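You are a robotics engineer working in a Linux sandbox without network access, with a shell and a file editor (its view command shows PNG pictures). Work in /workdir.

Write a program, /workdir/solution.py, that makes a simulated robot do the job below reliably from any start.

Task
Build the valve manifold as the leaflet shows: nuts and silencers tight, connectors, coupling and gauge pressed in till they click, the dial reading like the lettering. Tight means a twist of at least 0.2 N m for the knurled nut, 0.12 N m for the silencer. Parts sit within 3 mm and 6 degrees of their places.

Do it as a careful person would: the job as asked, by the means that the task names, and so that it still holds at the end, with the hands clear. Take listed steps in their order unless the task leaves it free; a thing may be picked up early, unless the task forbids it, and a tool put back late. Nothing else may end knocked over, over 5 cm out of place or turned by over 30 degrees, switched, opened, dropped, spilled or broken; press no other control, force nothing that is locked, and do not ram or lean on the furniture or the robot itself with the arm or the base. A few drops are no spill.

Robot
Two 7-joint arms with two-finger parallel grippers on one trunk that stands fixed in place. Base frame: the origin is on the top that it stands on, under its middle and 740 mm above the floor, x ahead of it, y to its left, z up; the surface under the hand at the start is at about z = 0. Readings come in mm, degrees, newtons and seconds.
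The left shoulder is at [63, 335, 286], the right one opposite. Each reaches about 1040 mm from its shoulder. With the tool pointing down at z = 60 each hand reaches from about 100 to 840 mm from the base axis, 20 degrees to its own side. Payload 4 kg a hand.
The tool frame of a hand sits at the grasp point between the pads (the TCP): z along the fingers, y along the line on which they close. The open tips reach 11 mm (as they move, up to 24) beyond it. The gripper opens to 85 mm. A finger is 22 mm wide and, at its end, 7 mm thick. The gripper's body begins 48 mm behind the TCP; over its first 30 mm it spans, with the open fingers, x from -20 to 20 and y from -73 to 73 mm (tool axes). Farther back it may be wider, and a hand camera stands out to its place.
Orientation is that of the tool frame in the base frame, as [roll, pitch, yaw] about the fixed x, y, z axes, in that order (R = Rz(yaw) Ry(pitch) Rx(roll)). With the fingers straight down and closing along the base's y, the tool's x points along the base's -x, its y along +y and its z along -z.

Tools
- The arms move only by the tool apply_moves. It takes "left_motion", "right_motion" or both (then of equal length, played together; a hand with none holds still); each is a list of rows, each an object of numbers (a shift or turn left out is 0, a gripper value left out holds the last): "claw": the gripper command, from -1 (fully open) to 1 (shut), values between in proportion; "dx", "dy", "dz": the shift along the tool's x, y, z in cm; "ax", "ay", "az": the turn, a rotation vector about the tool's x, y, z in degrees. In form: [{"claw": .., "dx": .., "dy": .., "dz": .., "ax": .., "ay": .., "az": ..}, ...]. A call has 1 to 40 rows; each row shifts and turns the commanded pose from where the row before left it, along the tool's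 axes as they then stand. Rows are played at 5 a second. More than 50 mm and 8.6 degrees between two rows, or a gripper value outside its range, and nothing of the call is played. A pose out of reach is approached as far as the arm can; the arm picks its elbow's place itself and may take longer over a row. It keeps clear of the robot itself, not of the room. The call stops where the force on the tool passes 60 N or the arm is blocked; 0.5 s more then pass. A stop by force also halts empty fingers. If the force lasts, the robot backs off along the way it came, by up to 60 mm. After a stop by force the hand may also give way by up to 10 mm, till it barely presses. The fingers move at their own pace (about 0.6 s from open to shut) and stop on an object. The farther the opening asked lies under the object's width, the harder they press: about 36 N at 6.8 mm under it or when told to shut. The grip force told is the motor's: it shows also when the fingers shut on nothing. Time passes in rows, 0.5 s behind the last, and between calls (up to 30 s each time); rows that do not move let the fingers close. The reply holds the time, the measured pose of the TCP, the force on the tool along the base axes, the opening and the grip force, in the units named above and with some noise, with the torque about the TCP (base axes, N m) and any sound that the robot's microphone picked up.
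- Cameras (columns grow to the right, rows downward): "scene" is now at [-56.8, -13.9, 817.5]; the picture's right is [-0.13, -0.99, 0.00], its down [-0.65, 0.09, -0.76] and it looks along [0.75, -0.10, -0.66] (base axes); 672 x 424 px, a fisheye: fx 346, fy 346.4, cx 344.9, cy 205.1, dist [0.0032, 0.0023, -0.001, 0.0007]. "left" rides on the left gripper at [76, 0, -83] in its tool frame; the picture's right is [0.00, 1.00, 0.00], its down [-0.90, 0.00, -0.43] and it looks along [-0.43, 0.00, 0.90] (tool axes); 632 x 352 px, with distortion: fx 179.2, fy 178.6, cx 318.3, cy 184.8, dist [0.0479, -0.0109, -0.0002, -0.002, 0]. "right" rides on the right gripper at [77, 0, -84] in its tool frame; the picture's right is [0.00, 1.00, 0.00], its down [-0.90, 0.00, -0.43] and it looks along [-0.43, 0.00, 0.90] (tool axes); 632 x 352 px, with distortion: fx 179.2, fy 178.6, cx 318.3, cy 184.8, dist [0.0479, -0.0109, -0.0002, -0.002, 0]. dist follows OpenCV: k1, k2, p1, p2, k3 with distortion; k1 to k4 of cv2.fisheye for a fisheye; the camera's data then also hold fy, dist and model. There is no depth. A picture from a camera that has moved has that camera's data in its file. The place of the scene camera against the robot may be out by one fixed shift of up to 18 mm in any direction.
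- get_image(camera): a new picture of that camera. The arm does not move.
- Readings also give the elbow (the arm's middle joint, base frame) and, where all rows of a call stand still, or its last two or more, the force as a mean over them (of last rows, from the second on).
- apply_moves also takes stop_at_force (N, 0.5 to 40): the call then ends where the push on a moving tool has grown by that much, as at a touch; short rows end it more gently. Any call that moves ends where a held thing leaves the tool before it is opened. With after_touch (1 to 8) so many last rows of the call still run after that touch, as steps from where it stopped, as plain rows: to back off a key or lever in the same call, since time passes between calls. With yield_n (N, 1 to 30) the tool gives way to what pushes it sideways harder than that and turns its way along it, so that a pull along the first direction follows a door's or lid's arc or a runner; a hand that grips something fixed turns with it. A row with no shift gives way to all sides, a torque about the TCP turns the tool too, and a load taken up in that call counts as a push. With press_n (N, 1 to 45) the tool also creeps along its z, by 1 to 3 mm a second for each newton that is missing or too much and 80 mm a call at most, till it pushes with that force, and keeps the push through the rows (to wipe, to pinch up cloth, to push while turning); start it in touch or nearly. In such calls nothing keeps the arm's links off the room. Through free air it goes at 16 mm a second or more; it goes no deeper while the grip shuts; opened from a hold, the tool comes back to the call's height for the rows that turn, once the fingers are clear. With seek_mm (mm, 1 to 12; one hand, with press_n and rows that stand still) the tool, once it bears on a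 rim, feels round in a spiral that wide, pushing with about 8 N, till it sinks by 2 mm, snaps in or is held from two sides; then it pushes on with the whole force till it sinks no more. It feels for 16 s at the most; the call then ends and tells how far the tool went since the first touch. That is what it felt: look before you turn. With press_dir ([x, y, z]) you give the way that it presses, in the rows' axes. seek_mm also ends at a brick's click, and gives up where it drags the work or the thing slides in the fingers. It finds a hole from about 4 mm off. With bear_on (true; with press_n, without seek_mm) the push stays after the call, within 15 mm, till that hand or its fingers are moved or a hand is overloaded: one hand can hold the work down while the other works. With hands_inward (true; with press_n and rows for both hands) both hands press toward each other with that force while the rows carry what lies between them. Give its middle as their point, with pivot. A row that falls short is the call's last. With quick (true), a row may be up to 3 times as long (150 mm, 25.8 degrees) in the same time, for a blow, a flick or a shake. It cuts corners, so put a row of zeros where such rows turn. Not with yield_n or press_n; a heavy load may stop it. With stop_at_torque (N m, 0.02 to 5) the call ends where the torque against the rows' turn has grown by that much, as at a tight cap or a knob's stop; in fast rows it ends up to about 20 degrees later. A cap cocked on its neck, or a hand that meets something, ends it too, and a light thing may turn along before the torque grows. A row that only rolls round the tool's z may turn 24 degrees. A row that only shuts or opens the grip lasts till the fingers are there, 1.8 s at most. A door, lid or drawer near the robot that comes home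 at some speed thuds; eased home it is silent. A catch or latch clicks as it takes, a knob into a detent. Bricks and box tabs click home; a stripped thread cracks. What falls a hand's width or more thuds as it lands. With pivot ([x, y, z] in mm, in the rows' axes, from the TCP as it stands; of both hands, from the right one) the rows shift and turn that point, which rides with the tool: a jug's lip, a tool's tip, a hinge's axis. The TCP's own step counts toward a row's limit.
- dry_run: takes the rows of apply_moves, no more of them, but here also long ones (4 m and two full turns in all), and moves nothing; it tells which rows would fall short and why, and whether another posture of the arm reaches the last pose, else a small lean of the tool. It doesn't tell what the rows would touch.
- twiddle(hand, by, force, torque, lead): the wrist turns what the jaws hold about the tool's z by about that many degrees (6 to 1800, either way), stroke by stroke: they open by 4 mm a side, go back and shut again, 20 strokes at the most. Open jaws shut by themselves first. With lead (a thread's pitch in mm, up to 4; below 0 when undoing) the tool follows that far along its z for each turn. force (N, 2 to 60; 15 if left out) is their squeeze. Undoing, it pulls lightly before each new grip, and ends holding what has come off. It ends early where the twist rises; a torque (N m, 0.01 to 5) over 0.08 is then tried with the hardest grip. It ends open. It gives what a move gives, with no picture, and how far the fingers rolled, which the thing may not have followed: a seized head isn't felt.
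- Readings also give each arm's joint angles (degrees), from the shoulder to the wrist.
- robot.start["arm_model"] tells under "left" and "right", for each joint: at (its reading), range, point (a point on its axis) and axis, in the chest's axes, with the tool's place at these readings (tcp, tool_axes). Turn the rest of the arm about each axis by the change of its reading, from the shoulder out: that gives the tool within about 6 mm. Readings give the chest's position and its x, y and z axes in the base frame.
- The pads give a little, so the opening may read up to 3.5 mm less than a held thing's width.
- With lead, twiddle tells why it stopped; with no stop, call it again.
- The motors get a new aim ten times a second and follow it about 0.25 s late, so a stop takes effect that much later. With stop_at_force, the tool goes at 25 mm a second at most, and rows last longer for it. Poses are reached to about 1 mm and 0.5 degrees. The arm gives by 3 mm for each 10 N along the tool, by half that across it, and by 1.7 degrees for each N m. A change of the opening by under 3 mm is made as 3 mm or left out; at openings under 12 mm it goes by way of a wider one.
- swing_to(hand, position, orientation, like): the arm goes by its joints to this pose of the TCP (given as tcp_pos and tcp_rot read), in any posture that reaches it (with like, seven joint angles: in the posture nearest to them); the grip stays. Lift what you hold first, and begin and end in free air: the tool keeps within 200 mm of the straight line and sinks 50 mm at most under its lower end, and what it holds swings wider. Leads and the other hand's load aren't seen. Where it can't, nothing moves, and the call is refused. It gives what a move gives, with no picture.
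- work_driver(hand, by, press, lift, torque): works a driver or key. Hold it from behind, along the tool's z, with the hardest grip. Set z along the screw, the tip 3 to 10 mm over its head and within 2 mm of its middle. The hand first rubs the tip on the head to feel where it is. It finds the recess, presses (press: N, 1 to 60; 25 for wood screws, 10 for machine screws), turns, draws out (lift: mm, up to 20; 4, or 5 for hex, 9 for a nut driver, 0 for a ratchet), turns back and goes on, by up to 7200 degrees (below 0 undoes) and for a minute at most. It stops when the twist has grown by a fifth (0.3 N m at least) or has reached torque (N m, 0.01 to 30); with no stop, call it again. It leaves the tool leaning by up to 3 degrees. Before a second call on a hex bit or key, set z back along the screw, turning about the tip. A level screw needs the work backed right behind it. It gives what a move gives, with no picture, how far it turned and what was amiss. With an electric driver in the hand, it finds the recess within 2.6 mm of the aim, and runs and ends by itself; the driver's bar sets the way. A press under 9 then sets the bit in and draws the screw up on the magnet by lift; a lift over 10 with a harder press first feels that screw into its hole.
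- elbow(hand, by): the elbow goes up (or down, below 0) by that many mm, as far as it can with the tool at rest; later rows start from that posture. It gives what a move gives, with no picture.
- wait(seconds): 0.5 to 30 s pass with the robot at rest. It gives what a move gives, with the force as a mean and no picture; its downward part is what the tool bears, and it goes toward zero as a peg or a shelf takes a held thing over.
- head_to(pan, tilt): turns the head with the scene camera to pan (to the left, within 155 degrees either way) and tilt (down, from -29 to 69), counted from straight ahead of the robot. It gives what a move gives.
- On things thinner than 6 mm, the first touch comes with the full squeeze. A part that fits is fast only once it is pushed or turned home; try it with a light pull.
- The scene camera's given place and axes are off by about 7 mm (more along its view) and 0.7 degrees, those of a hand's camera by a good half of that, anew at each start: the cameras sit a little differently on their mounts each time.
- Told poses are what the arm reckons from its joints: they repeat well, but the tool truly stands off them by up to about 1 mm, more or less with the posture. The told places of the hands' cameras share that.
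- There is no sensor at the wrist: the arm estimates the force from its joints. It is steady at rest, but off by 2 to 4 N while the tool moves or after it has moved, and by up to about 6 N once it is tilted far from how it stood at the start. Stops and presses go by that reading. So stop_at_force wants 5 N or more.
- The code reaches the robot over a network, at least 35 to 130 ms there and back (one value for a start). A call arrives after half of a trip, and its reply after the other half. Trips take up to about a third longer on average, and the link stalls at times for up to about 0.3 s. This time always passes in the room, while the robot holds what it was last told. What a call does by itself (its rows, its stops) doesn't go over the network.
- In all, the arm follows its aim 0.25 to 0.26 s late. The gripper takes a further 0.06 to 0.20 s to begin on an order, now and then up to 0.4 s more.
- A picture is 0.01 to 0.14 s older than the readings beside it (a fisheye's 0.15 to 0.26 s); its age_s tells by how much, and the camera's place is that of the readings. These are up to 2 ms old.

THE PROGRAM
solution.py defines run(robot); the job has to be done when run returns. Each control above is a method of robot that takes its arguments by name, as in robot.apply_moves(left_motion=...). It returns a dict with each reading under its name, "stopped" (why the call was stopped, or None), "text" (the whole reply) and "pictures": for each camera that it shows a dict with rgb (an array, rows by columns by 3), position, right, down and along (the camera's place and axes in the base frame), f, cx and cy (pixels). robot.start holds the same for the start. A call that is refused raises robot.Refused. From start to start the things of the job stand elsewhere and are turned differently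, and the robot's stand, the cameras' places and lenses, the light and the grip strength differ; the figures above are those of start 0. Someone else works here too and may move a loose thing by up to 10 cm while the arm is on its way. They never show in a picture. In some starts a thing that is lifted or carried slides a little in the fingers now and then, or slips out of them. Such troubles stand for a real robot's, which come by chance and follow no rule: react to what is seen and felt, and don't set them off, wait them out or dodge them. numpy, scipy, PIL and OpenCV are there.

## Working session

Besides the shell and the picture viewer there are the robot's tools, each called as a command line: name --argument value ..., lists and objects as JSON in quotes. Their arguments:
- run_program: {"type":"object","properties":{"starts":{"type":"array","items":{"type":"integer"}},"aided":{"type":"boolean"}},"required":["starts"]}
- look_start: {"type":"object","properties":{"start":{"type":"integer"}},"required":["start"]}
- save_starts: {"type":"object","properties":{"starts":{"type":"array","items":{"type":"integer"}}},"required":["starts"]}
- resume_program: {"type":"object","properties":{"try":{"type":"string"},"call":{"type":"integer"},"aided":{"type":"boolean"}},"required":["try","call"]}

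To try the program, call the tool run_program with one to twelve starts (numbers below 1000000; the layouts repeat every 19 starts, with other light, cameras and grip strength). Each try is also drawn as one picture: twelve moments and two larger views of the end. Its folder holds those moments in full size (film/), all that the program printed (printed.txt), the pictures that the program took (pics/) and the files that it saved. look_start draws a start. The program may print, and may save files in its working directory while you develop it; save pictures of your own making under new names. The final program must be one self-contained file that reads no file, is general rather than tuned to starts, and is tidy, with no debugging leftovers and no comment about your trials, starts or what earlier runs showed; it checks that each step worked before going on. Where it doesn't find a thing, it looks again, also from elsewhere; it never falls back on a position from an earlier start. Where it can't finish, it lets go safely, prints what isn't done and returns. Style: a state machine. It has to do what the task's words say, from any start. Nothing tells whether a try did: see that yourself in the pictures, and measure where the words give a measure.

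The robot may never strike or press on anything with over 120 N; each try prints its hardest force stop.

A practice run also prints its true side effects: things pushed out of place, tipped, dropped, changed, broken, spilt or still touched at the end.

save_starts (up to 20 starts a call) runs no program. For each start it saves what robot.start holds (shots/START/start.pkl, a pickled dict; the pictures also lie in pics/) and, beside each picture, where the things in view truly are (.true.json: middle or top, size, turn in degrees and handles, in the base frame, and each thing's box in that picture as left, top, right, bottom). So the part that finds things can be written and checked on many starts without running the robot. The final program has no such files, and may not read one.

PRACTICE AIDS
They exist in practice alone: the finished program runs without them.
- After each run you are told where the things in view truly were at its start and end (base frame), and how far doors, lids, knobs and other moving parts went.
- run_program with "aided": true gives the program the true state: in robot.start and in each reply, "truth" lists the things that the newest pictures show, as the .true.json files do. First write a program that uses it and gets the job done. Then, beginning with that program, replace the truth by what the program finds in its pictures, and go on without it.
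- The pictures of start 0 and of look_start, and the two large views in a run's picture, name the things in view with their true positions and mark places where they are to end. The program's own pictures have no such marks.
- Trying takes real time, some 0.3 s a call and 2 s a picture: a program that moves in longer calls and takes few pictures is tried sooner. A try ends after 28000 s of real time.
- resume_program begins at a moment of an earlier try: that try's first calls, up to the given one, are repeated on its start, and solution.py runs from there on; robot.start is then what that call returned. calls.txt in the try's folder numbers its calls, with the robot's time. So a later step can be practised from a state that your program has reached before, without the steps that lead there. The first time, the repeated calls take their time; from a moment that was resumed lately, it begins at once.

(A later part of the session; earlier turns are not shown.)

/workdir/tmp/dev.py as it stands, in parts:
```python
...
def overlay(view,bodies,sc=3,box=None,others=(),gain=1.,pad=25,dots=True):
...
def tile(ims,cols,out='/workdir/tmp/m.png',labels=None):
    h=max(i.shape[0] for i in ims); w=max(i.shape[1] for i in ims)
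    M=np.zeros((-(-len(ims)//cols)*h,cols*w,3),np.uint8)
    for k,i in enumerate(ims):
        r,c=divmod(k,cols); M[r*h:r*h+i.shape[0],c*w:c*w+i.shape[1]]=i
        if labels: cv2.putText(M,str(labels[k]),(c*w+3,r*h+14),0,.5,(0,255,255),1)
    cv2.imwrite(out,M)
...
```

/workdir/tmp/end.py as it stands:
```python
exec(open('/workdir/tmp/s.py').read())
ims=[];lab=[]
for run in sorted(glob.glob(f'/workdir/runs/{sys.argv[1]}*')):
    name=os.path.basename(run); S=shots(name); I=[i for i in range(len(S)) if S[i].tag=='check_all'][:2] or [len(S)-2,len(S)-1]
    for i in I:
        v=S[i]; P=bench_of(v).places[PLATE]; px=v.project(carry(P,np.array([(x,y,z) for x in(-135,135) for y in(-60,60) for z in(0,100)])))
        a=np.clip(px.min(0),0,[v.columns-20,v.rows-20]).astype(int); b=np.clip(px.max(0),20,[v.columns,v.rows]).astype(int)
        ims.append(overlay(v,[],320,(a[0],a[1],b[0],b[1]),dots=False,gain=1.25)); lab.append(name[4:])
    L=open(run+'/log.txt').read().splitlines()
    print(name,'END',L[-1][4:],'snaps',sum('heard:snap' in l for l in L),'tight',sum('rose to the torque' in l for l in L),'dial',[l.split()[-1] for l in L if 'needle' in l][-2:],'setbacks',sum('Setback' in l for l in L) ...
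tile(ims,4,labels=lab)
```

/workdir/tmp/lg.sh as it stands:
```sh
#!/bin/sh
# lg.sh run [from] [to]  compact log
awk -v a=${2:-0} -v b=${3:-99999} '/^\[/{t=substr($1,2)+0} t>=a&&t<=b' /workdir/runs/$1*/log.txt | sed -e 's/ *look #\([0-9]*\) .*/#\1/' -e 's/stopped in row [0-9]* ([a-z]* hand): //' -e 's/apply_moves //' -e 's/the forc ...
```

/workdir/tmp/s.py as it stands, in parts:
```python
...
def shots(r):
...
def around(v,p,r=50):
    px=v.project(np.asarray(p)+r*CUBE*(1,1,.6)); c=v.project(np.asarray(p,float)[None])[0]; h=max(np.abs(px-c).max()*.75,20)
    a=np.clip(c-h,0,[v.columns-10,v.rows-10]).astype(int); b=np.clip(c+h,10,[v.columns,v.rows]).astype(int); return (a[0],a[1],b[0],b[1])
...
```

run_program --starts '[93,94,95,100]'

```text
start 93: the program ran to its end; ended at 2103 s after 1059 calls; force stops 0; side effects: none; picture: runs/026_start93/film.png
truly, at the start (base frame, mm): valve manifold middle [249.0, 51.0, 49.0], turned -161.0 degrees; seal plate middle [169.0, 416.0, 31.0], turned -81.0 degrees; valve body middle [243.0, 427.0, 37.0], turned -81.0 degrees; solenoid coil middle [340.0, 442.0, 38.0], turned -81.0 degrees; seal plate middle [178.0, 356.0, 31.0], turned -81.0 degrees; valve body middle [253.0, 367.0, 37.0], turned -81.0 degrees; solenoid coil middle [349.0, 382.0, 38.0], turned -81.0 degrees; seal plate middle [188.0, 295.0, 31.0], turned -81.0 degrees; valve body middle [262.0, 307.0, 37.0], turned -81.0 degrees; solenoid coil middle [359.0, 322.0, 38.0], turned -81.0 degrees; knurled nut middle [172.0, -189.0, 29.0], turned 180.0 degrees; coil connector middle [281.0, -114.0, 12.0], turned 178.0 degrees; knurled nut middle [172.0, -250.0, 29.0], turned 180.0 degrees; coil connector middle [340.0, -395.0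, 12.0], turned -26.0 degrees; knurled nut middle [172.0, -311.0, 29.0], turned 180.0 degrees; coil connector middle [238.0, -311.0, 31.0], turned -90.0 degrees
truly, at the end (base frame, mm): valve manifold middle [248.0, 50.0, 49.0], turned -162.0 degrees; valve body middle [309.0, 52.0, 46.0], turned -162.0 degrees; solenoid coil middle [195.0, 25.0, 70.0], turned -162.0 degrees; seal plate middle [200.0, 11.0, 30.0], turned -162.0 degrees; valve body middle [254.0, 34.0, 46.0], turned -162.0 degrees; solenoid coil middle [250.0, 43.0, 70.0], turned -162.0 degrees; valve body middle [198.0, 16.0, 46.0], turned -163.0 degrees; solenoid coil middle [306.0, 62.0, 70.0], turned -162.0 degrees; knurled nut middle [310.0, 47.0, 92.0], turned -169.0 degrees; coil connector middle [187.0, 52.0, 76.0], turned -162.0 degrees; knurled nut middle [255.0, 29.0, 92.0], turned -44.0 degrees; coil connector middle [242.0, 70.0, 76.0], turned -162.0 degrees; knurled nut middle [200.0, 11.0, 92.0], turned -50.0 degrees; coil connector middle [297.0, 88.0, 76.0], turned -162.0 degrees; silencer middle [363.0, 56.0, 42.0], turned -172.0 degrees; silencer middle [152.0, -13.0, 42.0], turned -142.0 degrees
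t624 Setback in grasp: the fingers have missed the seal plate
t656 Setback in grasp: the fingers have missed the seal plate
t688 Setback in grasp: the fingers have missed the seal plate
t882 Setback in lift: stopped in row 9 (left hand): the held thing left the tool; the commanded pose is now the measured one

start 94: the program ran to its end; ended at 2009 s after 1002 calls; force stops 0; side effects: none; picture: runs/026_start94/film.png
truly, at the start (base frame, mm): valve manifold middle [383.0, 312.0, 49.0], turned 172.0 degrees; seal plate middle [649.0, 590.0, 31.0], turned -153.0 degrees; valve body middle [683.0, 524.0, 37.0], turned -153.0 degrees; solenoid coil middle [728.0, 436.0, 38.0], turned -153.0 degrees; seal plate middle [595.0, 562.0, 31.0], turned -153.0 degrees; valve body middle [629.0, 495.0, 37.0], turned -153.0 degrees; solenoid coil middle [674.0, 408.0, 38.0], turned -153.0 degrees; seal plate middle [540.0, 534.0, 31.0], turned -153.0 degrees; valve body middle [575.0, 467.0, 37.0], turned -153.0 degrees; solenoid coil middle [620.0, 380.0, 38.0], turned -153.0 degrees; knurled nut middle [207.0, 175.0, 29.0], turned 138.0 degrees; coil connector middle [325.0, 139.0, 12.0], turned -130.0 degrees; knurled nut middle [166.0, 130.0, 29.0], turned 138.0 degrees; coil connector middle [407.0, 34.0, 12.0], turned 120.0 degrees; knurled nut middle [126.0, 85.0, 29.0], turned 138.0 degrees; coil connector middle [175.0, 41.0, 31.0], turned -132.0 degrees
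truly, at the end (base frame, mm): valve manifold middle [383.0, 313.0, 49.0], turned 172.0 degrees; seal plate middle [323.0, 298.0, 30.0], turned 171.0 degrees; valve body middle [323.0, 304.0, 46.0], turned 172.0 degrees; solenoid coil middle [325.0, 313.0, 70.0], turned 172.0 degrees; valve body middle [438.0, 288.0, 46.0], turned 171.0 degrees; solenoid coil middle [382.0, 305.0, 70.0], turned 172.0 degrees; seal plate middle [379.0, 291.0, 30.0], turned 171.0 degrees; valve body middle [381.0, 296.0, 46.0], turned 171.0 degrees; solenoid coil middle [439.0, 297.0, 70.0], turned 172.0 degrees; knurled nut middle [322.0, 299.0, 92.0], turned -135.0 degrees; coil connector middle [328.0, 341.0, 76.0], turned 172.0 degrees; knurled nut middle [437.0, 283.0, 92.0], turned 27.0 degrees; coil connector middle [443.0, 325.0, 76.0], turned 172.0 degrees; knurled nut middle [380.0, 291.0, 92.0], turned 139.0 degrees; coil connector middle [386.0, 333.0, 76.0], turned 172.0 degrees; silencer middle [269.0, 298.0, 42.0], turned -115.0 degrees

start 95: the program ran to its end; ended at 2190 s after 1095 calls; force stops 0; side effects: none; picture: runs/026_start95/film.png
truly, at the start (base frame, mm): valve manifold middle [320.0, -192.0, 49.0], turned 3.0 degrees; seal plate middle [227.0, 262.0, 31.0], turned -88.0 degrees; valve body middle [302.0, 264.0, 37.0], turned -88.0 degrees; solenoid coil middle [400.0, 267.0, 38.0], turned -88.0 degrees; seal plate middle [229.0, 201.0, 31.0], turned -88.0 degrees; valve body middle [304.0, 203.0, 37.0], turned -88.0 degrees; solenoid coil middle [402.0, 206.0, 38.0], turned -88.0 degrees; seal plate middle [231.0, 140.0, 31.0], turned -88.0 degrees; valve body middle [306.0, 142.0, 37.0], turned -88.0 degrees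; solenoid coil middle [404.0, 145.0, 38.0], turned -88.0 degrees; knurled nut middle [222.0, -339.0, 29.0], turned 180.0 degrees; coil connector middle [374.0, -508.0, 12.0], turned 4.0 degrees; knurled nut middle [222.0, -400.0, 29.0], turned 180.0 degrees; coil connector middle [175.0, -392.0, 12.0], turned -92.0 degrees; coil connector middle [288.0, -461.0, 31.0], turned -90.0 degrees; silencer middle [466.0, -312.0, 11.0], turned -92.0 degrees
truly, at the end (base frame, mm): valve manifold middle [319.0, -191.0, 49.0], turned 3.0 degrees; valve body middle [261.0, -178.0, 46.0], turned 3.0 degrees; solenoid coil middle [261.0, -187.0, 70.0], turned 3.0 degrees; valve body middle [376.0, -171.0, 46.0], turned 3.0 degrees; solenoid coil middle [377.0, -181.0, 70.0], turned 4.0 degrees; valve body middle [319.0, -174.0, 46.0], turned 4.0 degrees; solenoid coil middle [318.0, -184.0, 70.0], turned 3.0 degrees; knurled nut middle [376.0, -166.0, 92.0], turned 16.0 degrees; coil connector middle [320.0, -212.0, 76.0], turned 3.0 degrees; knurled nut middle [260.0, -173.0, 92.0], turned -45.0 degrees; coil connector middle [263.0, -215.0, 76.0], turned 3.0 degrees; knurled nut middle [318.0, -169.0, 92.0], turned 110.0 degrees; coil connector middle [378.0, -209.0, 76.0], turned 4.0 degrees; silencer middle [207.0, -168.0, 42.0], turned 55.0 degrees; silencer middle [428.0, -155.0, 42.0], turned -62.0 degrees; air coupling middle [427.0, -215.0, 34.0], turned -69.0 degrees

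start 100: the program ran to its end; ended at 2386 s after 1190 calls; force stops 0; side effects: none; picture: runs/026_start100/film.png
truly, at the start (base frame, mm): valve manifold middle [224.0, 46.0, 49.0], turned -128.0 degrees; seal plate middle [184.0, 464.0, 31.0], turned -94.0 degrees; valve body middle [259.0, 459.0, 37.0], turned -94.0 degrees; solenoid coil middle [357.0, 453.0, 38.0], turned -94.0 degrees; seal plate middle [181.0, 403.0, 31.0], turned -94.0 degrees; valve body middle [255.0, 398.0, 37.0], turned -94.0 degrees; solenoid coil middle [353.0, 392.0, 38.0], turned -94.0 degrees; seal plate middle [177.0, 342.0, 31.0], turned -94.0 degrees; valve body middle [252.0, 337.0, 37.0], turned -94.0 degrees; solenoid coil middle [349.0, 331.0, 38.0], turned -94.0 degrees; knurled nut middle [172.0, -189.0, 29.0], turned 180.0 degrees; coil connector middle [238.0, -189.0, 31.0], turned -90.0 degrees; knurled nut middle [172.0, -250.0, 29.0], turned 180.0 degrees; coil connector middle [445.0, -202.0, 12.0], turned 123.0 degrees; knurled nut middle [172.0, -311.0, 29.0], turned 180.0 degrees; coil connector middle [445.0, -330.0, 12.0], turned -66.0 degrees
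truly, at the end (base frame, mm): valve manifold middle [223.0, 47.0, 49.0], turned -128.0 degrees; seal plate middle [240.0, 33.0, 30.0], turned -128.0 degrees; valve body middle [273.0, 82.0, 46.0], turned -129.0 degrees; solenoid coil middle [265.0, 88.0, 70.0], turned -129.0 degrees; valve body middle [237.0, 37.0, 46.0], turned -129.0 degrees; solenoid coil middle [228.0, 42.0, 70.0], turned -128.0 degrees; seal plate middle [277.0, 79.0, 30.0], turned -129.0 degrees; solenoid coil middle [193.0, -3.0, 70.0], turned -129.0 degrees; knurled nut middle [240.0, 33.0, 92.0], turned -158.0 degrees; coil connector middle [171.0, 15.0, 76.0], turned -129.0 degrees; knurled nut middle [204.0, -12.0, 92.0], turned -39.0 degrees; coil connector middle [207.0, 60.0, 76.0], turned -128.0 degrees; knurled nut middle [276.0, 79.0, 92.0], turned -32.0 degrees; coil connector middle [243.0, 106.0, 76.0], turned -129.0 degrees; silencer middle [315.0, 116.0, 42.0], turned -156.0 degrees; silencer middle [178.0, -59.0, 42.0], turned 156.0 degrees
```

```bash
cd /workdir && python tmp/end.py 026
```

```text
026_start100 END 2385.5 snaps 5 tight 5 dial ['0.0', '-1.0'] setbacks 0 backoff 6 rethink 8 search 1 flip 3 thud 0
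026_start93 END 2102.9 snaps 5 tight 5 dial ['0.0', '0.0'] setbacks 4 backoff 0 rethink 1 search 1 flip 0 thud 0
026_start94 END 2009.2 snaps 5 tight 5 dial ['0.0', '0.0'] setbacks 0 backoff 3 rethink 3 search 0 flip 0 thud 0
026_start95 END 2190.4 snaps 5 tight 5 dial ['0.0', '-1.0'] setbacks 0 backoff 1 rethink 1 search 0 flip 0 thud 0
```

View /workdir/tmp/m.png

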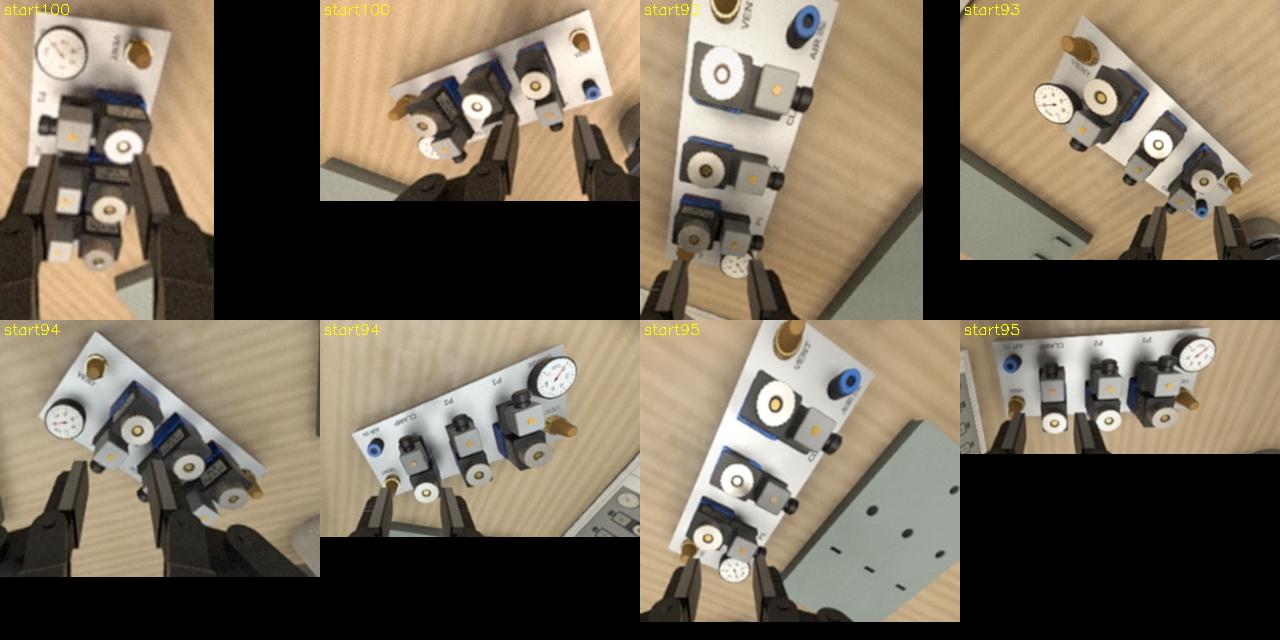

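```bash
cd /workdir && W=280 tmp/lg.sh 026_start93 560 960; echo ....; W=240 tmp/lg.sh 026_start100 1500 2400 | grep -v '^\[[0-9]*s \(grasp\|release\|carry\|rethink\)'
```

```text
[564s grasp| feel short-1.0 miss[-0.1 0. ] | grip 42.0
[574s carry|#37| hold [0.4 1.7 0.1 -1.5 -0.5 0.1] 
[579s insert|#38| hold [0.4 0.1 0.1 -1.4 -0.6 0.1] | c260 z104.0 w42.0 stop:force | feel short51.9 miss[0.2 -0.2] h50.2| c261 {'press_n': 10.0, 'seek_mm': 4} z53.5 w42.0 | pressed h-0.3 off[-1. -0.2]
[605s release| add seal plate p[311.3 46.8 28. ] yaw-161.5 tilt0.0 placed|#39
[610s verify| standing seal plate c2.0 m0.97 [0.2 -0.1 -0.1 0 -0.2 0 ]| -> HOME
[610s choose| PLAN right c59 w42 seat | lean15^ sl0 op14 at[180. 355. 29.] | lean15^ sl0 op14 at[256. 28. 32.] cpu3
[610s approach|#40| part c2.9 m1.00 [0. 0. 0. 0 0. 0.2]|#41| part c2.9 m1.00 [0. 0 0 0. 0 0.2]
[622s grasp| feel short43.4 miss[2.2 -12. ] |!! Setback in grasp: the fingers have missed the seal plate
[624s recover
[626s examine|#42|#43| add seal plate p[179.2 355. 28.3] yaw-81.2 tilt0.2 placed
[638s choose| PLAN right c79 w42 seat | lean15^ sl0 op14 at[179. 355. 28.] | lean15^ sl0 op14 at[256. 28. 32.] cpu4
[638s approach|#44| part c2.9 m1.00 [0.2 -0.1 0. 0. 0. 0.3]|#45| part c2.9 m1.00 [0.2 0 0. 0 0 -0.2]
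[653s grasp| feel short35.1 miss[1.3 -9.2] |!! Setback in grasp: the fingers have missed the seal plate
[656s recover
[658s examine|#46|#47| add seal plate p[179. 355. 28.3] yaw-81.3 tilt0.2 placed
[670s choose| PLAN right c92 w42 seat | lean15^ sl0 op14 at[179. 355. 28.] | lean15^ sl0 op14 at[256. 28. 32.] cpu4
[670s approach|#48| part c2.9 m1.00 [0. 0.1 0. 0 0 -0.1]|#49| part c2.9 m1.00 [0. 0. 0. 0. 0. 0.1]
[686s grasp| feel short36.9 miss[0.9 -9.5] |!! Setback in grasp: the fingers have missed the seal plate
[688s recover
[690s examine|#50|#51| add seal plate p[179.3 355. 28.9] yaw-81.3 tilt0.3 placed
[702s choose| PLAN left c92 w32 seat | lean30v sl0 op14 at[170. 415. 29.] | lean30v sl0 op14 at[256. 28. 32.] cpu4
[702s approach|#52| seek plate m0.60 d[0.6 1.5 0.1]|#53|#54|#55| calibrate n4 [2.5 -0.7 7.6 -0.1 -0.1 0.4]| adjust [2.7 -0.7 7.4 -0.1 -0.1 0.4]|#56| refit parts m0.90 d[1.2 0.6 -0.2]| part c2.7 m0.89 [-0.1 0. 0 0. 0. 0.3]|#57| part c2.6 m0.88 [-0.1 -0.1 0 0. 0 -0.2]
[760s grasp| feel short-0.6 miss[-0.3 -0.2] | grip 31.9
[769s carry|#58| hold [-0.7 -0.3 -0.2 -0.7 0.3 0. ] | refit plate m0.79 d[0. 0.4 0 ]
[774s insert|#59| hold [0 0.1 0 -0.4 0.4 0. ] | refit plate m0.76 d[0. 0.2 0. ]| feel short3.2 miss[-0.1 0.2] h1.5
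[782s release| add seal plate p[256. 29.3 28. ] yaw-161.6 tilt0.0 placed|#60
[787s verify| refit plate m0.76 d[0.1 0.2 0 ]| standing seal plate c2.3 m0.99 [0.2 -0.4 -0.5 0.4 -0.1 -0.5]| -> HOME
[787s choose| PLAN left c61 w32 seat | lean30v sl0 op14 at[180. 356. 29.] | lean30v sl0 op14 at[201. 11. 32.] cpu0
[787s approach|#61| part c2.7 m0.92 [0 -0.3 0. 0. 0. 0.1]|#62| part c2.5 m0.93 [0 -0.1 0 0 0 -0.2]
[795s grasp| feel short-0.7 miss[-0.5 0. ] | grip 31.9
[804s carry|#63| hold [-0.4 0.1 -0.1 -0.2 0.5 0 ] 
[809s insert|#64| hold [0.2 -0.4 0.1 0.3 0. 0 ] | refit plate m0.78 d[-0.1 0. 0 ]| feel short2.4 miss[-0.3 -0.1] h0.6
[816s release| add seal plate p[200.8 10.9 28. ] yaw-161.6 tilt0.0 placed|#65
[821s verify| refit plate m0.77 d[-0.2 0 0 ]| standing seal plate c2.3 m0.99 [0.1 -0.2 -0.7 0.2 0. -0.5]| -> HOME
[821s choose| PLAN left c34 w32 seat | lean30v sl0 op14 at[268. 308. 22.] | lean30v sl0 op14 at[201. 11. 32.] cpu7
[821s approach|#66| part c1.9 m0.86 [0.1 -0.2 0 0. 0 -0.6]| faith65|#67| refit parts m0.76 d[0 0. 0.]| part c1.8 m0.83 [0.3 -0.1 0 0 0. 0.1]| faith137
[836s grasp| feel short0.0 miss[0.3 -0.3] | grip 31.9
[846s carry|#68| hold [-0.1 0.1 -0.1 -0.8 0.3 0. ] | faith243| refit plate m0.79 d[0.4 0.2 0.1]
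[850s insert|#69| hold [-0.1 -0.2 -0.1 -0.2 0.2 0 ] | faith349| refit plate m0.79 d[-0.2 0 0 ]| feel short2.3 miss[-0.2 -0.2] h0.5
[858s release| add valve body p[200.9 10.6 32. ] yaw-161.6 tilt0.0 placed|#70
[862s verify| refit plate m0.78 d[-0.1 0 -0.1]| standing valve body c1.7 m0.92 [0.1 -0.5 -0.9 0.3 0.1 -0.3]| -> HOME
[862s choose| PLAN left c35 w32 seat | lean30v sl0 op14 at[258. 368. 22.] | lean30v sl0 op14 at[256. 29. 32.] cpu4
[862s approach|#71| part c1.9 m0.85 [0.1 -0.3 0 0 0. 0.8]| faith73|#72| refit parts m0.79 d[-0.1 0 -0.1]| part c1.8 m0.79 [0 -0.1 0 0. 0 -0.3]| faith140
[875s grasp| feel short-0.2 miss[-0.4 -0.3] | grip 31.9
[880s lift| c432 {'stop_at_force': 20} z90.3 w0.0 stop:the held thing left the tool; the comman |!! Setback in lift: the held thing left the tool; the commanded pose is now the measured one
[882s recover
[884s search|#73|#74| add valve body p[257.4 368.2 21.3] yaw-81.0 tilt0.1 placed
[896s choose| PLAN left c42 w32 seat | lean30v sl0 op14 at[248. 428. 22.] | lean30v sl0 op14 at[311. 47. 32.] cpu4
[896s approach|#75| refit parts m0.78 d[0.4 0.6 -0.1]| part c1.8 m0.78 [0. -0.5 0 0 0. 0.6]| faith64|#76| refit parts m0.74 d[0.2 0.1 0 ]| part c1.7 m0.72 [-0.1 -0.1 0 0 0 0.1]| faith134
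[913s grasp| feel short-0.5 miss[0.1 0.2] | grip 31.9
[923s carry|#77| hold [-0.2 -0.4 -0.1 -0.4 0.1 0 ] | faith233
[928s insert|#78| hold [-0.3 0.3 -0.1 -0.1 0.1 0. ] | faith333| refit plate m0.79 d[0.1 -0.2 0. ]| c462 z60.2 w31.9 stop:force | feel short2.5 miss[0.4 -0.3] h0.6
[935s release| add valve body p[310.7 48. 32. ] yaw-161.5 tilt0.0 placed|#79
[940s verify| refit plate m0.74 d[0. 0. 0]| standing valve body c2.0 m0.91 [-0.2 -0.4 -0.9 0.1 0. 0. ]| -> HOME
[940s choose| PLAN left c39 w32 seat | lean15v sl0 op14 at[258. 368. 21.] | lean15v sl0 op14 at[256. 30. 32.] cpu2
[940s approach|#80| refit parts m0.79 d[-0.4 -0.5 0. ]| part c1.8 m0.71 [-0.4 2.3 0 0. 0. 0.5]| faith55|#81| part c1.7 m0.90 [0.1 1.8 0 0. 0 -0.1]| faith112
[950s choose| PLAN left c39 w32 seat | lean15v sl0 op14 at[262. 369. 21.] | lean15v sl0 op14 at[256. 30. 32.] cpu2
[950s approach|#82| part c1.8 m0.92 [0. -0.1 0 0. 0. 0.1]| faith158|#83| part c1.7 m0.88 [0 0.1 0 0. 0. 0.5]| faith220
[956s grasp| feel short-0.4 miss[-0.3 0.1] | grip 31.9
....
[1529s insert|#103| hold [-0.1 0.2 -0.1 0.1 0.1 0 ] | faith453| feel short1.8 miss[0.2 -0.5] h-0.1
[1540s choose| PLAN left c59 w38 pocket | lean60^ sl0 op14 at[507. 331. 12.] | lean30v sl0 op14 at[246. -188. 22.] cpu1
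[1540s approach|#105| part c2.0 m0.81 [0 0.5 1.1 0 0 0. ]| faith457|#106| part c2.2 m0.79 [0 0.5 0.2 1.4 0 0 ]| faith518
[1567s insert|#108| hold [0.6 -0.1 0.3 -0.8 0.1 0.1] | faith700| feel short3.4 miss[0.3 -0.1] h1.6
[1578s verify| standing connector c1.4 m0.90 [-0.2 -0.2 0.8 -0.3 -0.1 -1.7]| -> standing
[1578s choose| PLAN left c11 w24 seat | lean0v sl0 op14 at[245. -189. 23.] | lean0v sl0 op14 at[213. 57. 66.] cpu0
[1578s approach|#110| refit tings m0.97 d[-1.1 0.6 0.2]| part c1.2 m0.86 [0.3 0 0 0. 0 0. ]| faith781|#111| part c1.0 m0.78 [-0.2 0.1 0 0 0. -0.2]| faith897
[1600s insert|#113| hold [-0.3 0.1 -0.1 -0.2 0.3 -0.1] | faith1073| refit plate m0.78 d[0.2 -0.1 0 ]| c773 z99.0 w23.9 stop:force | feel short9.2 miss[-0.1 -1.1] h7.1
[1605s press| c774 {'press_n': 28.0, 'seek_mm': 4} z93.8 w23.9 heard:snap | pressed h1.9 off[-0.1 0.2]
[1627s verify| standing connector c0.9 m0.81 [0. -0.1 0.3 0.5 0. 0.3]| -> HOME
[1627s choose| PLAN left c99 w38 table | lean15v sl0 op14 at[454. -323. 11.] | lean15v sl0 op14 at[507. 331. 12.] cpu20
[1627s approach|#115| part c1.5 m0.80 [0. 0.2 -0.4 0.8 0 0. ]| faith175|#116| part c0.7 m0.85 [0. 0.2 -0.2 1. 0 0. ]| faith160
[1678s insert|#118| hold [0.3 0.4 -0.1 -1. -0.4 0.1] | faith273| feel short0.9 miss[0.5 0.3] h-0.8
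[1690s choose| PLAN left c63 w38 pocket | lean60^ sl0 op14 at[507. 331. 12.] | lean30v sl0 op14 at[246. -188. 22.] cpu1
[1690s approach|#120| part c1.8 m0.67 [0 -0.1 -0.5 -2. 0 0 ]| faith272|#121| part c1.8 m0.51 [0 -0.1 -0.1 -0.1 0 0 ]| identify connector c2.8 m0.58 M2.90 p[506.5 346.5 25.9] yaw85.1 tilt173.0| faith254
[1708s choose| PLAN left c152 w38 table | lean64^ sl6 op14 at[507. 347. 26.] | lean30v sl0 op14 at[344. -50. 12.] cpu5
[1708s approach|#122| part c2.8 m0.61 [-0.1 -0.2 0.2 -0.4 -0.3 0.7]| faith245|#123| part c2.6 m0.58 [-0.3 -0.2 0.5 -0.3 -0.8 -0.5]| identify connector c1.9 m0.74 M2.37 p[508.1 333.7 12. ] yaw150.1 tilt90.0| faith225
[1746s insert|#126| hold [-0.2 0 0 -0.4 0. 0. ] | faith198| c840 z40.7 w38.5 stop:force | feel short13.4 miss[-0.6 0.2] h11.3
[1753s back_off
[1759s insert|#128| hold [0.3 -0.1 0.1 0 0 0 ] | faith193| c851 z40.9 w38.5 stop:force | feel short12.5 miss[-1.2 0.6] h11.2
[1766s back_off
[1772s insert|#130| hold [0.1 0. 0.1 0 -0.2 0 ] | faith188| c862 z40.6 w38.5 stop:force | feel short12.7 miss[0.3 0.4] h11.0
[1779s back_off
[1785s insert|#132| hold [0.2 -0.2 0.1 0.1 -0.2 0 ] | faith180| c873 z40.7 w38.0 stop:force | feel short12.8 miss[0.6 0.7] h11.0
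[1792s back_off
[1798s insert|#134| hold [-0.1 -0.1 0 0.1 -0.3 0 ] | faith178| c884 z40.9 w38.0 stop:force | feel short12.7 miss[0.1 0.5] h11.0
[1806s back_off
[1809s let_go| c889 z40.9 w38.0 stop:force | feel short40.9 miss[-0.2 -1. ] h11.0
[1820s search|#135|#136| refit tings m0.96 d[-0.1 -1.1 0.1]| identify connector c2.1 m0.56 M2.34 p[331.9 -61.1 17.3] yaw36.0 tilt60.4| identify connector c2.1 m0.56 M2.09 p[331.9 -61.1 17.3] yaw36.0 tilt60.4| identify connector c2.1 m0.56 M
[1832s examine|#137|#138| identify connector c1.6 m0.52 M1.95 p[340.5 -73.3 30.6] yaw-158.2 tilt153.3| identify connector c1.6 m0.57 M1.77 p[339.5 -77.5 30.8] yaw-153.3 tilt144.0| identify connector c1.6 m0.52 M1.95 p[340.5 -73.3 30.6] yaw-
[1848s choose| PLAN left c27 w24 seat | lean27v sl10 op14 at[340. -62. 7.] | lean0v sl0 op14 at[248. 103. 66.] cpu0
[1848s approach|#139| part c0.9 m0.27 [-0.5 0.9 0 -0.2 0.4 -0.1]| identify connector c1.7 m0.57 M2.08 p[340.1 -67.3 26. ] yaw-155.4 tilt176.4| faith3 FLIP
[1859s choose| PLAN left c16 w24 seat | lean4v sl4 op14 at[342. -66. 0.] | lean0v sl0 op14 at[248. 103. 66.] cpu0
[1859s approach|#140| part c1.3 m0.44 [0.2 0. 0. 0 0.4 0.3]| identify connector c1.9 m0.56 M2.36 p[337.3 -68.4 27.4] yaw-150.7 tilt168.2| faith8 FLIP
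[1864s choose| PLAN left c27 w24 seat | lean12^ sl12 op14 at[342. -66. 2.] | lean0v sl0 op14 at[248. 103. 66.] cpu0
[1864s approach|#141| part c1.3 m0.52 [-0.4 0.6 -0.2 -0.5 0.2 0.2]| identify connector c1.6 m0.73 M2.21 p[338.9 -69.9 8.5] yaw30.7 tilt5.6| faith28
[1869s choose| PLAN right c44 w24 seat | lean6^ sl0 op14 at[339. -70. 9.] | lean0v sl0 op14 at[248. 103. 66.] cpu1
[1869s approach|#142| part c2.0 m0.62 [-1. 0.4 -0.3 -0.2 -0.7 0.1]| faith43|#143| part c1.9 m0.68 [-0.2 0.8 -0.5 0.6 0.5 -0.2]| faith79
[1907s insert|#145| hold [0.5 0.1 0.2 -0.4 -0.1 0 ] | faith103| c939 z101.8 w23.9 stop:force | feel short11.5 miss[0.6 0.1] h9.4
[1912s press| c940 {'press_n': 28.0, 'seek_mm': 4} z99.9 w23.9 | pressed h7.5 off[-4.9 5.5]
[1929s back_off
[1934s insert|#147| hold [4.9 0.4 -1.9 0.1 30.8 0 ] | faith254| refit plate m0.78 d[0.3 0 0. ]
[1944s insert|#149| hold [0.2 0.1 0.1 0.4 -0.1 0. ] | faith544| feel short1.0 miss[-0.4 0 ] h-1.6
[1955s verify| standing connector c0.3 m0.92 [0.1 0 0.6 0 0. -0.2]| -> standing
[1955s choose| PLAN left c44 w24 seat | lean0v sl0 op14 at[246. -190. 23.] | lean0v sl0 op14 at[248. 100. 66.] cpu0
[1955s approach|#151| refit tings m0.93 d[-2.2 0 -0.1]| part c1.2 m0.87 [0.4 0.6 0. 0. 0 0.4]| faith630|#152| part c1.0 m0.83 [0 0.2 0 0. 0. -0.1]| faith745
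[1985s insert|#154| hold [0.2 0.1 0. -0.2 0.2 0 ] | faith925| refit plate m0.73 d[-0.1 0 0 ]| c985 z100.9 w23.9 stop:force | feel short11.4 miss[0.6 0. ] h8.9
[1990s press| c986 {'press_n': 28.0, 'seek_mm': 4} z93.5 w23.9 stop:it sank and bears again, or is held from heard:snap | pressed h1.5 off[0.9 0.1]
[1999s verify| refit plate m0.71 d[0.1 0.1 0 ]| seek plate m0.72 d[0. -0.1 0. ]| refit plate m0.72 d[0 0.1 0 ]| standing connector c1.0 m0.82 [-0.2 0 0 0.2 -0.2 -0.6]| -> HOME
[1999s examine|#156|#157| identify gauge c1.1 m0.76 M1.56 p[433.8 -263.4 18.4] yaw85.2 tilt90.9| add gauge p[433.8 -263.4 18.4] yaw85.2 tilt90.9 loose
[2015s choose| PLAN left c48 w40 table | lean15v sl4 op14 at[434. -263. 18.] | lean15v sl0 op14 at[337. -65. 20.] cpu11
[2015s approach|#158| part c0.9 m0.71 [0.2 0 -0.4 0 -0.3 0 ]|#159| part c0.3 m0.68 [-0.2 0. 0.4 0 -0.2 0 ]
[2052s insert|#161| hold [-0.2 0 0. -0.2 -1. 0 ] | feel short1.8 miss[0.1 -0.4] h-0.5
[2064s choose| PLAN left c26 w40 pocket | lean45^ sl0 op14 at[337. -65. 20.] | lean45v sl0 op14 at[373. -249. 22.] cpu2
[2064s approach|#163| part c1.1 m0.65 [0.6 0. 0 0 -0.2 0 ]|#164| part c1.4 m0.64 [-0.2 0. -0.1 0 0.2 0 ]
[2102s insert|#166| hold [0.1 -0.2 0 0.2 0.4 0 ] | feel short3.7 miss[0.5 -0.4] h1.7
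[2114s verify| refit tings m0.70 d[-0.9 0.3 -0.5]| seek tings m0.34 d[40.2 8.4 23.3]| refit tings m0.33 d[-0.3 0.1 0.2]| standing gauge c2.3 m0.82 [0 0.4 0.2 -0.1 -0.1 -0.1]| -> standing
[2114s choose| PLAN left c10 w40 seat | lean0v sl0 op14 at[374. -249. 22.] | lean0^ sl0 op14 at[265. 149. 28.] cpu5
[2114s approach|#168| refit tings m0.93 d[1.1 -0.5 0.3]| part c2.4 m0.83 [-0.7 0.1 0. 0 0. -0.2]| needle -14.0
[2127s choose| PLAN left c9 w40 seat | lean0v sl0 op14 at[374. -249. 22.] | lean0^ sl0 op14 at[265. 149. 28.] cpu4
[2127s approach|#169| part c2.5 m0.85 [-0.1 0. 0. 0 0. -0.2]| needle 0.0|#170| part c2.2 m0.81 [0.1 0 0 0. 0 0. ]| needle 1.0
[2152s insert|#172| hold [-0.7 0.4 -0.2 -0.2 -0.5 0. ] | needle 0.0| refit plate m0.78 d[0. 0.4 0 ]| c1078 z57.5 w39.5 stop:force | feel short3.1 miss[-0.1 -0.1] h0.9
[2160s press| c1079 {'press_n': 30.0} z56.1 w39.5 heard:snap | pressed h-0.5 off[0. -0.6]
[2167s verify| refit plate m0.77 d[0.2 1.2 0.6]| standing gauge c0.4 m0.84 [0. 0. -0.1 0.3 -0.2 -0.1]| needle -1.0| -> HOME
[2167s examine|#174|#175| identify coupling c1.9 m0.93 M2.78 p[309.1 -359.6 9.1] yaw109.2 tilt90.0| add coupling p[309.1 -359.6 9.1] yaw109.2 tilt90.0 loose
[2180s choose| PLAN left c115 w37 table | lean15^ sl0 op14 at[309. -360. 9.] | lean15^ sl0 op14 at[343. -55. 9.] cpu30
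[2180s approach|#176| part c2.1 m0.87 [-0.1 0.4 0.3 0.4 0.1 0 ]|#177| part c2.0 m0.85 [0. -0.1 -0.1 0.2 0. 0 ]
[2237s insert|#179| hold [0. 0.4 0. 0.2 0.1 0 ] | c1112 z30.6 w38.7 stop:force | feel short2.2 miss[0.3 -0.6] h0.1
[2248s choose| PLAN left c53 w19 pocket | lean45^ sl0 op14 at[343. -55. 9.] | lean45v sl0 op14 at[309. -310. 22.] cpu2
[2248s approach|#181| part c1.7 m0.94 [2.7 0. 1.3 0. 1. 0. ]| identify coupling c1.7 m0.95 M2.73 p[339.5 -54.8 9.1] yaw-29.8 tilt90.0
[2269s choose| PLAN left c46 w19 pocket | lean45^ sl0 op14 at[340. -55. 9.] | lean45v sl0 op14 at[309. -310. 22.] cpu1
[2269s approach|#182| part c1.5 m0.94 [0.4 0. 0.1 0. -0.2 0. ]|#183| part c1.7 m0.96 [-0.2 0. -0.1 0. -0.2 0. ]
[2290s insert|#185| hold [0.1 0.1 0. 0.1 0.4 0 ] | c1144 z62.4 w18.7 stop:force | feel short14.2 miss[-0.8 -0.7] h12.1| c1145 {'press_n': 10.0, 'seek_mm': 4} z50.6 w18.7 stop:it sank and bears again, or is held from | pressed h0.3 off[0.5 0
[2304s verify| standing coupling c2.0 m0.89 [-0.3 0.1 -0.2 0 -0.2 0. ]| -> standing
[2304s choose| PLAN left c15 w19 seat | lean0v sl0 op14 at[311. -310. 22.] | lean0v sl0 op14 at[136. -18. 28.] cpu3
[2304s approach|#187| part c1.7 m0.93 [-0.9 -0.4 0 0. 0 0. ]|#188| part c1.7 m0.92 [-0.1 0 0. 0. 0 0.1]
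[2328s insert|#190| hold [0.2 0 0.1 -0.3 -0.1 0. ] | refit plate m0.75 d[-0.1 0. 0 ]| c1172 z62.0 w18.7 stop:force | feel short8.8 miss[-0.7 0.2] h6.7
[2334s press| c1173 {'press_n': 28.0, 'seek_mm': 4} z58.9 w18.7 | pressed h3.6 off[-1.3 -0.6]| c1174 {'press_n': 30.0} z53.0 w18.7 heard:snap | pressed h-2.3 off[-1.3 -0.7]
[2357s verify| refit plate m0.69 d[0 0.1 0.1]| seek plate m0.71 d[0. 0.1 0 ]| refit plate m0.72 d[0 -0.1 0. ]| standing coupling c0.4 m0.85 [0. -0.4 0.1 0.1 0.1 0. ]| -> HOME
[2357s check_all|#192|#193|#194| refit plate m0.79 d[0.4 -0.6 0.1]| standing silencer c1.8 m0.77 [0 -0.3 -0.3 0.3 0. 0. ]| standing silencer c1.4 m0.70 [0 -0.2 0. 0.2 -0.5 0. ]| standing knurled nut c1.0 m0.80 [0. 0.3 -0.1 -0.1 0. 0 ]| stan
[2376s finish|END 2385.5
```

```bash
cd /workdir && cat tmp/s.py | head -60; grep -n "62[0-9]\.[0-9] s\|62[0-9] s" runs/026_start93/calls.txt | head; sed -n 1,3p runs/026_start93/calls.txt | cut -c1-300; cat src/j_pilot.py src/e_rig.py
```

```text
exec(open('/workdir/tmp/dev.py').read())
INV={v:k for k,v in NAMES.items()}; INV['wall']=WALL
def rundir(r): return glob.glob(f'/workdir/runs/{r}*')[0]
def shots(r):
    S=pickle.load(open(rundir(r)+'/shots.pkl','rb')); V=[]
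    class L:
        def __len__(s): return len(S)
        def __getitem__(s,i):
            if isinstance(i,slice): return [s[k] for k in range(*i.indices(len(S)))]
            d=S[i]
            if 'v' not in d: v=mkview(d,dict(d['mounts'])); v.tag=d['tag']; v.raw=d; v.number=i; d['v']=v
            return d['v']
    return L()
def bench_of(v):
    b=Bench(); P=v.raw['bench']; b.places={INV[k]:T for k,T in P['places'].items()}
    for k,pl,local,home,*rest in P['parts']:
        kind=KINDS[k]; p=Part(kind,pl and (kind.seats if pl[0]=='seat' else kind.pockets)[pl[1]],local); p.is_home=home; b.parts.append(p)
    return b
def share(V,mounts=None):
    m=dict(mounts or V[-1].mounts)
    for v in V: v.mounts=m
    return V
def shown(v,b=None,sc=1.5,box=None,extra=(),**k):
    b=b or bench_of(v); return overlay(v,[x for x in b.bodies() if x[0] not in (WALL,)]+list(extra),sc,box,**k)
def around(v,p,r=50):
    px=v.project(np.asarray(p)+r*CUBE*(1,1,.6)); c=v.project(np.asarray(p,float)[None])[0]; h=max(np.abs(px-c).max()*.75,20)
    a=np.clip(c-h,0,[v.columns-10,v.rows-10]).astype(int); b=np.clip(c+h,10,[v.columns,v.rows]).astype(int); return (a[0],a[1],b[0],b[1])
class FakeRig:
    def __init__(s,v): s.v=v; s.readings=v.raw; s.mounts=v.mounts
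    tool=Rig.tool; joints=Rig.joints; width=Rig.width; limbs=Rig.limbs
def crew(v,b=None):
    p=Pilot(FakeRig(v),b or bench_of(v)); p.arm=v.camera; p.margin=18.; d=v.raw
    if d['hold']: p.hold=Hold(KINDS[d['kind']].shape,*d['hold'])
    return p,Scout(p)
def dst(s):
    t = s.tool
    return f"lean{angle_between(t[:3,2],-UP):.0f}{'^' if t[2,0]>0 else 'v'} sl{math.degrees(math.asin(abs(t[2,1]))):.0f} op{s.opening-s.hold.width:.0f} arc{s.arc} at{s.pose[:3,3].round()}"
270:270 620.9 s apply_moves
271:271 621.6 s apply_moves
272:272 621.7 s get_image
273:273 622.7 s apply_moves
274:274 623.4 s apply_moves
275:275 624.2 s apply_moves
276:276 624.9 s apply_moves
277:277 626.1 s apply_moves
278:278 627.3 s apply_moves
279:279 628.6 s swing_to
1 1.0 s apply_moves
2 15.9 s swing_to
3 16.8 s apply_moves


# ---------------------------------------------------------------------------
# Moving the acting arm
# ---------------------------------------------------------------------------

class Setback(Exception):
    """A step hasn't worked."""


def other(arm):
    return ARMS[1 - ARMS.index(arm)]


class Pilot:
    """Takes the acting arm about while the other one waits out of the way."""

    def __init__(self, rig, bench):
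        self.rig, self.bench, self.arm = rig, bench, ARMS[0]
        self.margin, self.refused, self.way_out, self.hold = 50., [], [], None
        self.trails = {arm: collections.deque(maxlen=8) for arm in ARMS}

    @property
    def tool(self):
        return self.rig.tool(self.arm)

    def load(self, arm):
        return self.hold.load() if self.hold and arm == self.arm else finger_balls(round(self.rig.width(arm)))

    def space(self, arm, *but):
        """The space of an arm as things stand."""
        return Space(arm, self.bench.bodies(*but), self.rig.limbs(other(arm)), self.rig.joints(arm), self.refused)

    def spaces(self, *but):
        """The acting arm's space, and that of the other one once the acting arm is parked."""
        spaces = {arm: self.space(arm, *but) for arm in (self.arm, other(self.arm))}
        for joints in self.parking(self.arm)[:1]:
            hand = hand_balls(forward(self.arm, joints)[2], FULL_OPENING)
            spaces[other(self.arm)].other_arm = np.r_[link_balls(self.arm, joints), hand]
        return spaces

    def parking(self, arm):
        """Postures near the shoulder, those farthest from the work first."""
        space = self.space(arm)
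        work = np.array([self.bench.places[fixture][:3, 3] for fixture in WORK])
        postures = [space.outward(azimuth, 250, 380) for azimuth in range(-80, 81, 10)]
        postures = [q for q in postures if q is not None and space.arm_clearance([q], finger_balls(85)) > 45]
        return sorted(postures, key=lambda q: -np.linalg.norm(work - forward(arm, q)[1], axis=1).min())

    def park(self, arm):
        for joints in self.parking(arm):
            if travel(joints, self.rig.joints(arm)) < 12:
                return
            if self.route(arm, joints):
                return self.go(forward(arm, joints)[2], joints, arm)

    def route(self, arm, joints):
        return self.space(arm).route(joints, self.load(arm), self.margin, self.trails[arm])

    def go(self, T, joints, arm=None):
        """Through free air to a tool pose in a given posture."""
        arm = arm or self.arm
        stations = self.route(arm, joints)
        try:
            if stations is None:
                raise Setback('there is no free way')
            for q in stations:
                self.trails[arm].append(self.rig.joints(arm))
                self.swing(arm, T if q is stations[-1] else forward(arm, q)[2], q)
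        except self.rig.robot.Refused as refusal:
            stations = None
            raise Setback(str(refusal)) from refusal
        finally:
            self.refused += [(arm, T)] * (stations is None)

    def swing(self, arm, T, joints):
        """A swing that is refused is tried in halves."""
        start = self.rig.joints(arm)
        try:
            if not self.rig.swing(arm, T, joints):
                raise Setback(self.rig.readings['stopped'])
        except self.rig.robot.Refused:
            if travel(start, joints) < 30:
                raise
            self.swing(arm, forward(arm, (start + joints) / 2)[2], (start + joints) / 2)
            self.swing(arm, T, joints)

    def straight(self, T, step=25., **guards):
        if not self.rig.move(self.arm, T, step, **guards):
            raise Setback(self.rig.readings['stopped'])

    def feel(self, T, force=7.):
        """Straight toward a pose until the hand touches something; tells how far short it has stopped."""
        direction = unit((T - self.rig.aims[self.arm])[:3, 3])
        self.rig.move(self.arm, T, 4., stop_at_force=force)
        return (T - self.tool)[:3, 3] @ direction

    def true_to(self, T):
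        """The aim that brings the tool to this pose, given by how much it misses its present aim."""
        return moved(T, np.clip((self.rig.aims[self.arm] - self.tool)[:3, 3], -1.5, 1.5))

    def press(self, rows, force, **options):
        """Plays rows while the tool pushes straight down."""
        reply = self.rig.play(self.arm, rows, press_n=force, press_dir=(-self.tool[2, :3]).tolist(), **options)
        self.rig.aims[self.arm] = self.tool
        return reply

    def withdraw(self):
        while self.way_out:
            self.straight(self.way_out.pop(0))

    def look(self):
        self.rig.play(self.arm, [STILL])
        return self.rig.look(self.arm)

    def look_at(self, target, distance, unlike=(), obliquity=10.):
        """A view of the target from a place unlike those of some other views; None if there is no such place."""
        for _ in range(3):
            point = self.space(self.arm).viewpoint(target, distance, self.load(self.arm), self.margin,
                                                   [view.tools[view.camera] for view in unlike], obliquity)
            if point is None:
                break
            known = len(self.refused)
            try:
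                self.go(*point)
                return self.look()
            except Setback:
                if len(self.refused) == known:
                    raise
        return None

    def look_round(self, targets, distance, obliquity=25.):
        """Views of the targets, each from another side."""
        views = []
        for target in targets:
            views += filter(None, [self.look_at(target, distance, views[-3:], obliquity)])
        return views


# ---------------------------------------------------------------------------
# The link to the robot
# ---------------------------------------------------------------------------

STILL = {'dz': 0.}


def claw(width):
    return float(np.clip(1 - 2 * width / FULL_OPENING, -1, 1))


def row(delta):
    """A row of apply_moves from a shift in millimetres and a rotation vector."""
    return dict(zip(('dx', 'dy', 'dz', 'ax', 'ay', 'az'), map(float, np.r_[delta[:3] / 10, delta[3:]])))


class Rig:
    """Keeps the newest readings and the commanded tool poses."""

    def __init__(self, robot):
        self.robot, self.readings, self.sounds = robot, dict(robot.start), ''
        self.mounts = {camera: np.eye(4) for camera in ARMS + ('scene',)}
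        self.aims = {arm: self.tool(arm) for arm in ARMS}

    def call(self, control, **arguments):
        reply = getattr(self.robot, control)(**arguments)
        self.readings.update(reply)
        self.sounds += str(reply.get('heard') or '')
        return reply

    def tool(self, arm):
        angles = self.readings[arm + '_tcp_rot']
        return pose(self.readings[arm + '_tcp_pos'], Rotation.from_euler('xyz', angles, degrees=True).as_matrix())

    def joints(self, arm):
        return np.array(self.readings[arm + '_joint angles'], float)

    def width(self, arm):
        return float(self.readings[arm + '_gripper_width'])

    def force(self, arm):
        return np.array(self.readings[arm + '_wrist_force'], float)

    def limbs(self, arm, fingers=True):
        """Balls that hold an arm with its hand."""
        return np.r_[link_balls(arm, self.joints(arm)), hand_balls(self.tool(arm), self.width(arm) if fingers else None)]

    def look(self, camera):
        picture = self.call('get_image', camera=camera)['pictures'][camera]
        limbs = [link_balls(arm, self.joints(arm)) if arm == camera else self.limbs(arm, False) for arm in ARMS]
        return View(camera, picture, self.mounts, {arm: self.tool(arm) for arm in ARMS},
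                    {arm: self.width(arm) for arm in ARMS}, np.concatenate(limbs))

    def play(self, arm, rows, **guards):
        return self.call('apply_moves', **{arm + '_motion': rows}, **guards)

    def rows_to(self, arm, goal, step):
        start = self.aims[arm]
        distance, angle = gap(start, goal)
        count = max(math.ceil(distance / step), math.ceil(angle / 8), 1)
        stations = [blend(start, goal, k / count) for k in range(count + 1)]
        return [row(offset(a, b)) for a, b in zip(stations, stations[1:])]

    def move(self, arm, goal, step=45., settle=False, **guards):
        """A straight move; tells whether it ran to its end."""
        rows = self.rows_to(arm, goal, step) + [STILL] * settle
        for first in range(0, len(rows), 40):
            if self.play(arm, rows[first:first + 40], **guards)['stopped']:
                self.aims[arm] = self.tool(arm)
                return False
        self.aims[arm] = goal
        return True

    def swing(self, arm, goal, joints):
        angles = Rotation.from_matrix(goal[:3, :3]).as_euler('xyz', degrees=True)
        reply = self.call('swing_to', hand=arm, position=goal[:3, 3].tolist(), orientation=angles.tolist(),
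                          like=joints.tolist())
        self.aims[arm] = self.tool(arm) if reply['stopped'] else goal
        return not reply['stopped']

    def grip(self, arm, width):
        self.play(arm, [{'claw': claw(width)}])
        return self.width(arm)
```

```bash
cd /workdir && cat > tmp/v100.py <<'E'
exec(open('/workdir/tmp/s.py').read())
S=shots('026_start100'); ims=[];lab=[]
for i,p in ((119,(507,331,12)),(120,(507,331,12)),(121,(507,331,12)),(122,(507,331,12)),(123,(507,331,12)),(124,(507,331,12)),(125,None),(126,None),(135,(340,-65,12)),(136,(340,-65,12)),(139,(340,-65,12)),(142,(340,-65,12))):
    v=S[i]
    if p is None: p=v.tools[v.camera][:3,3]
    ims.append(overlay(v,[],320,around(v,p,55),dots=False,gain=1.3)); lab.append(f'{i} {v.tag}')
tile(ims,4,labels=lab)
E
python tmp/v100.py; grep -n -A12 '^\[1708s.*approach' runs/026_start100/log.txt | cut -c1-200; W=400 tmp/lg.sh 026_start100 1708 1755
```

```text
731:[1708s c815] approach connector left
732-    look #122 left
733-    part c2.8 m0.61 [-0.1 -0.2  0.2 -0.4 -0.3  0.7]
734-    faith245
735-    look #123 left
736-    part c2.6 m0.58 [-0.3 -0.2  0.5 -0.3 -0.8 -0.5]
737-    identify connector c1.9 m0.74 M2.37 p[508.1 333.7  12. ] yaw150.1 tilt90.0
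738-    faith225
739-[1718s c822] grasp connector left
740-    feel short0.2 miss[-0.9 -0.8] 
741-    grip 38.5
742-[1724s c825] lift connector left
743-[1729s c828] carry connector left
[1708s choose| PLAN left c152 w38 table | lean64^ sl6 op14 at[507. 347. 26.] | lean30v sl0 op14 at[344. -50. 12.] cpu5
[1708s approach|#122| part c2.8 m0.61 [-0.1 -0.2 0.2 -0.4 -0.3 0.7]| faith245|#123| part c2.6 m0.58 [-0.3 -0.2 0.5 -0.3 -0.8 -0.5]| identify connector c1.9 m0.74 M2.37 p[508.1 333.7 12. ] yaw150.1 tilt90.0| faith225
[1718s grasp| feel short0.2 miss[-0.9 -0.8] | grip 38.5
[1729s carry|#124| hold [1.9 0 1.8 0.3 -12.4 0 ] | faith205
[1742s rethink
[1742s carry|#125| hold [0.3 0.3 0.2 -0.7 -0.1 0. ] | faith199
[1746s insert|#126| hold [-0.2 0 0 -0.4 0. 0. ] | faith198| c840 z40.7 w38.5 stop:force | feel short13.4 miss[-0.6 0.2] h11.3
[1753s back_off
```

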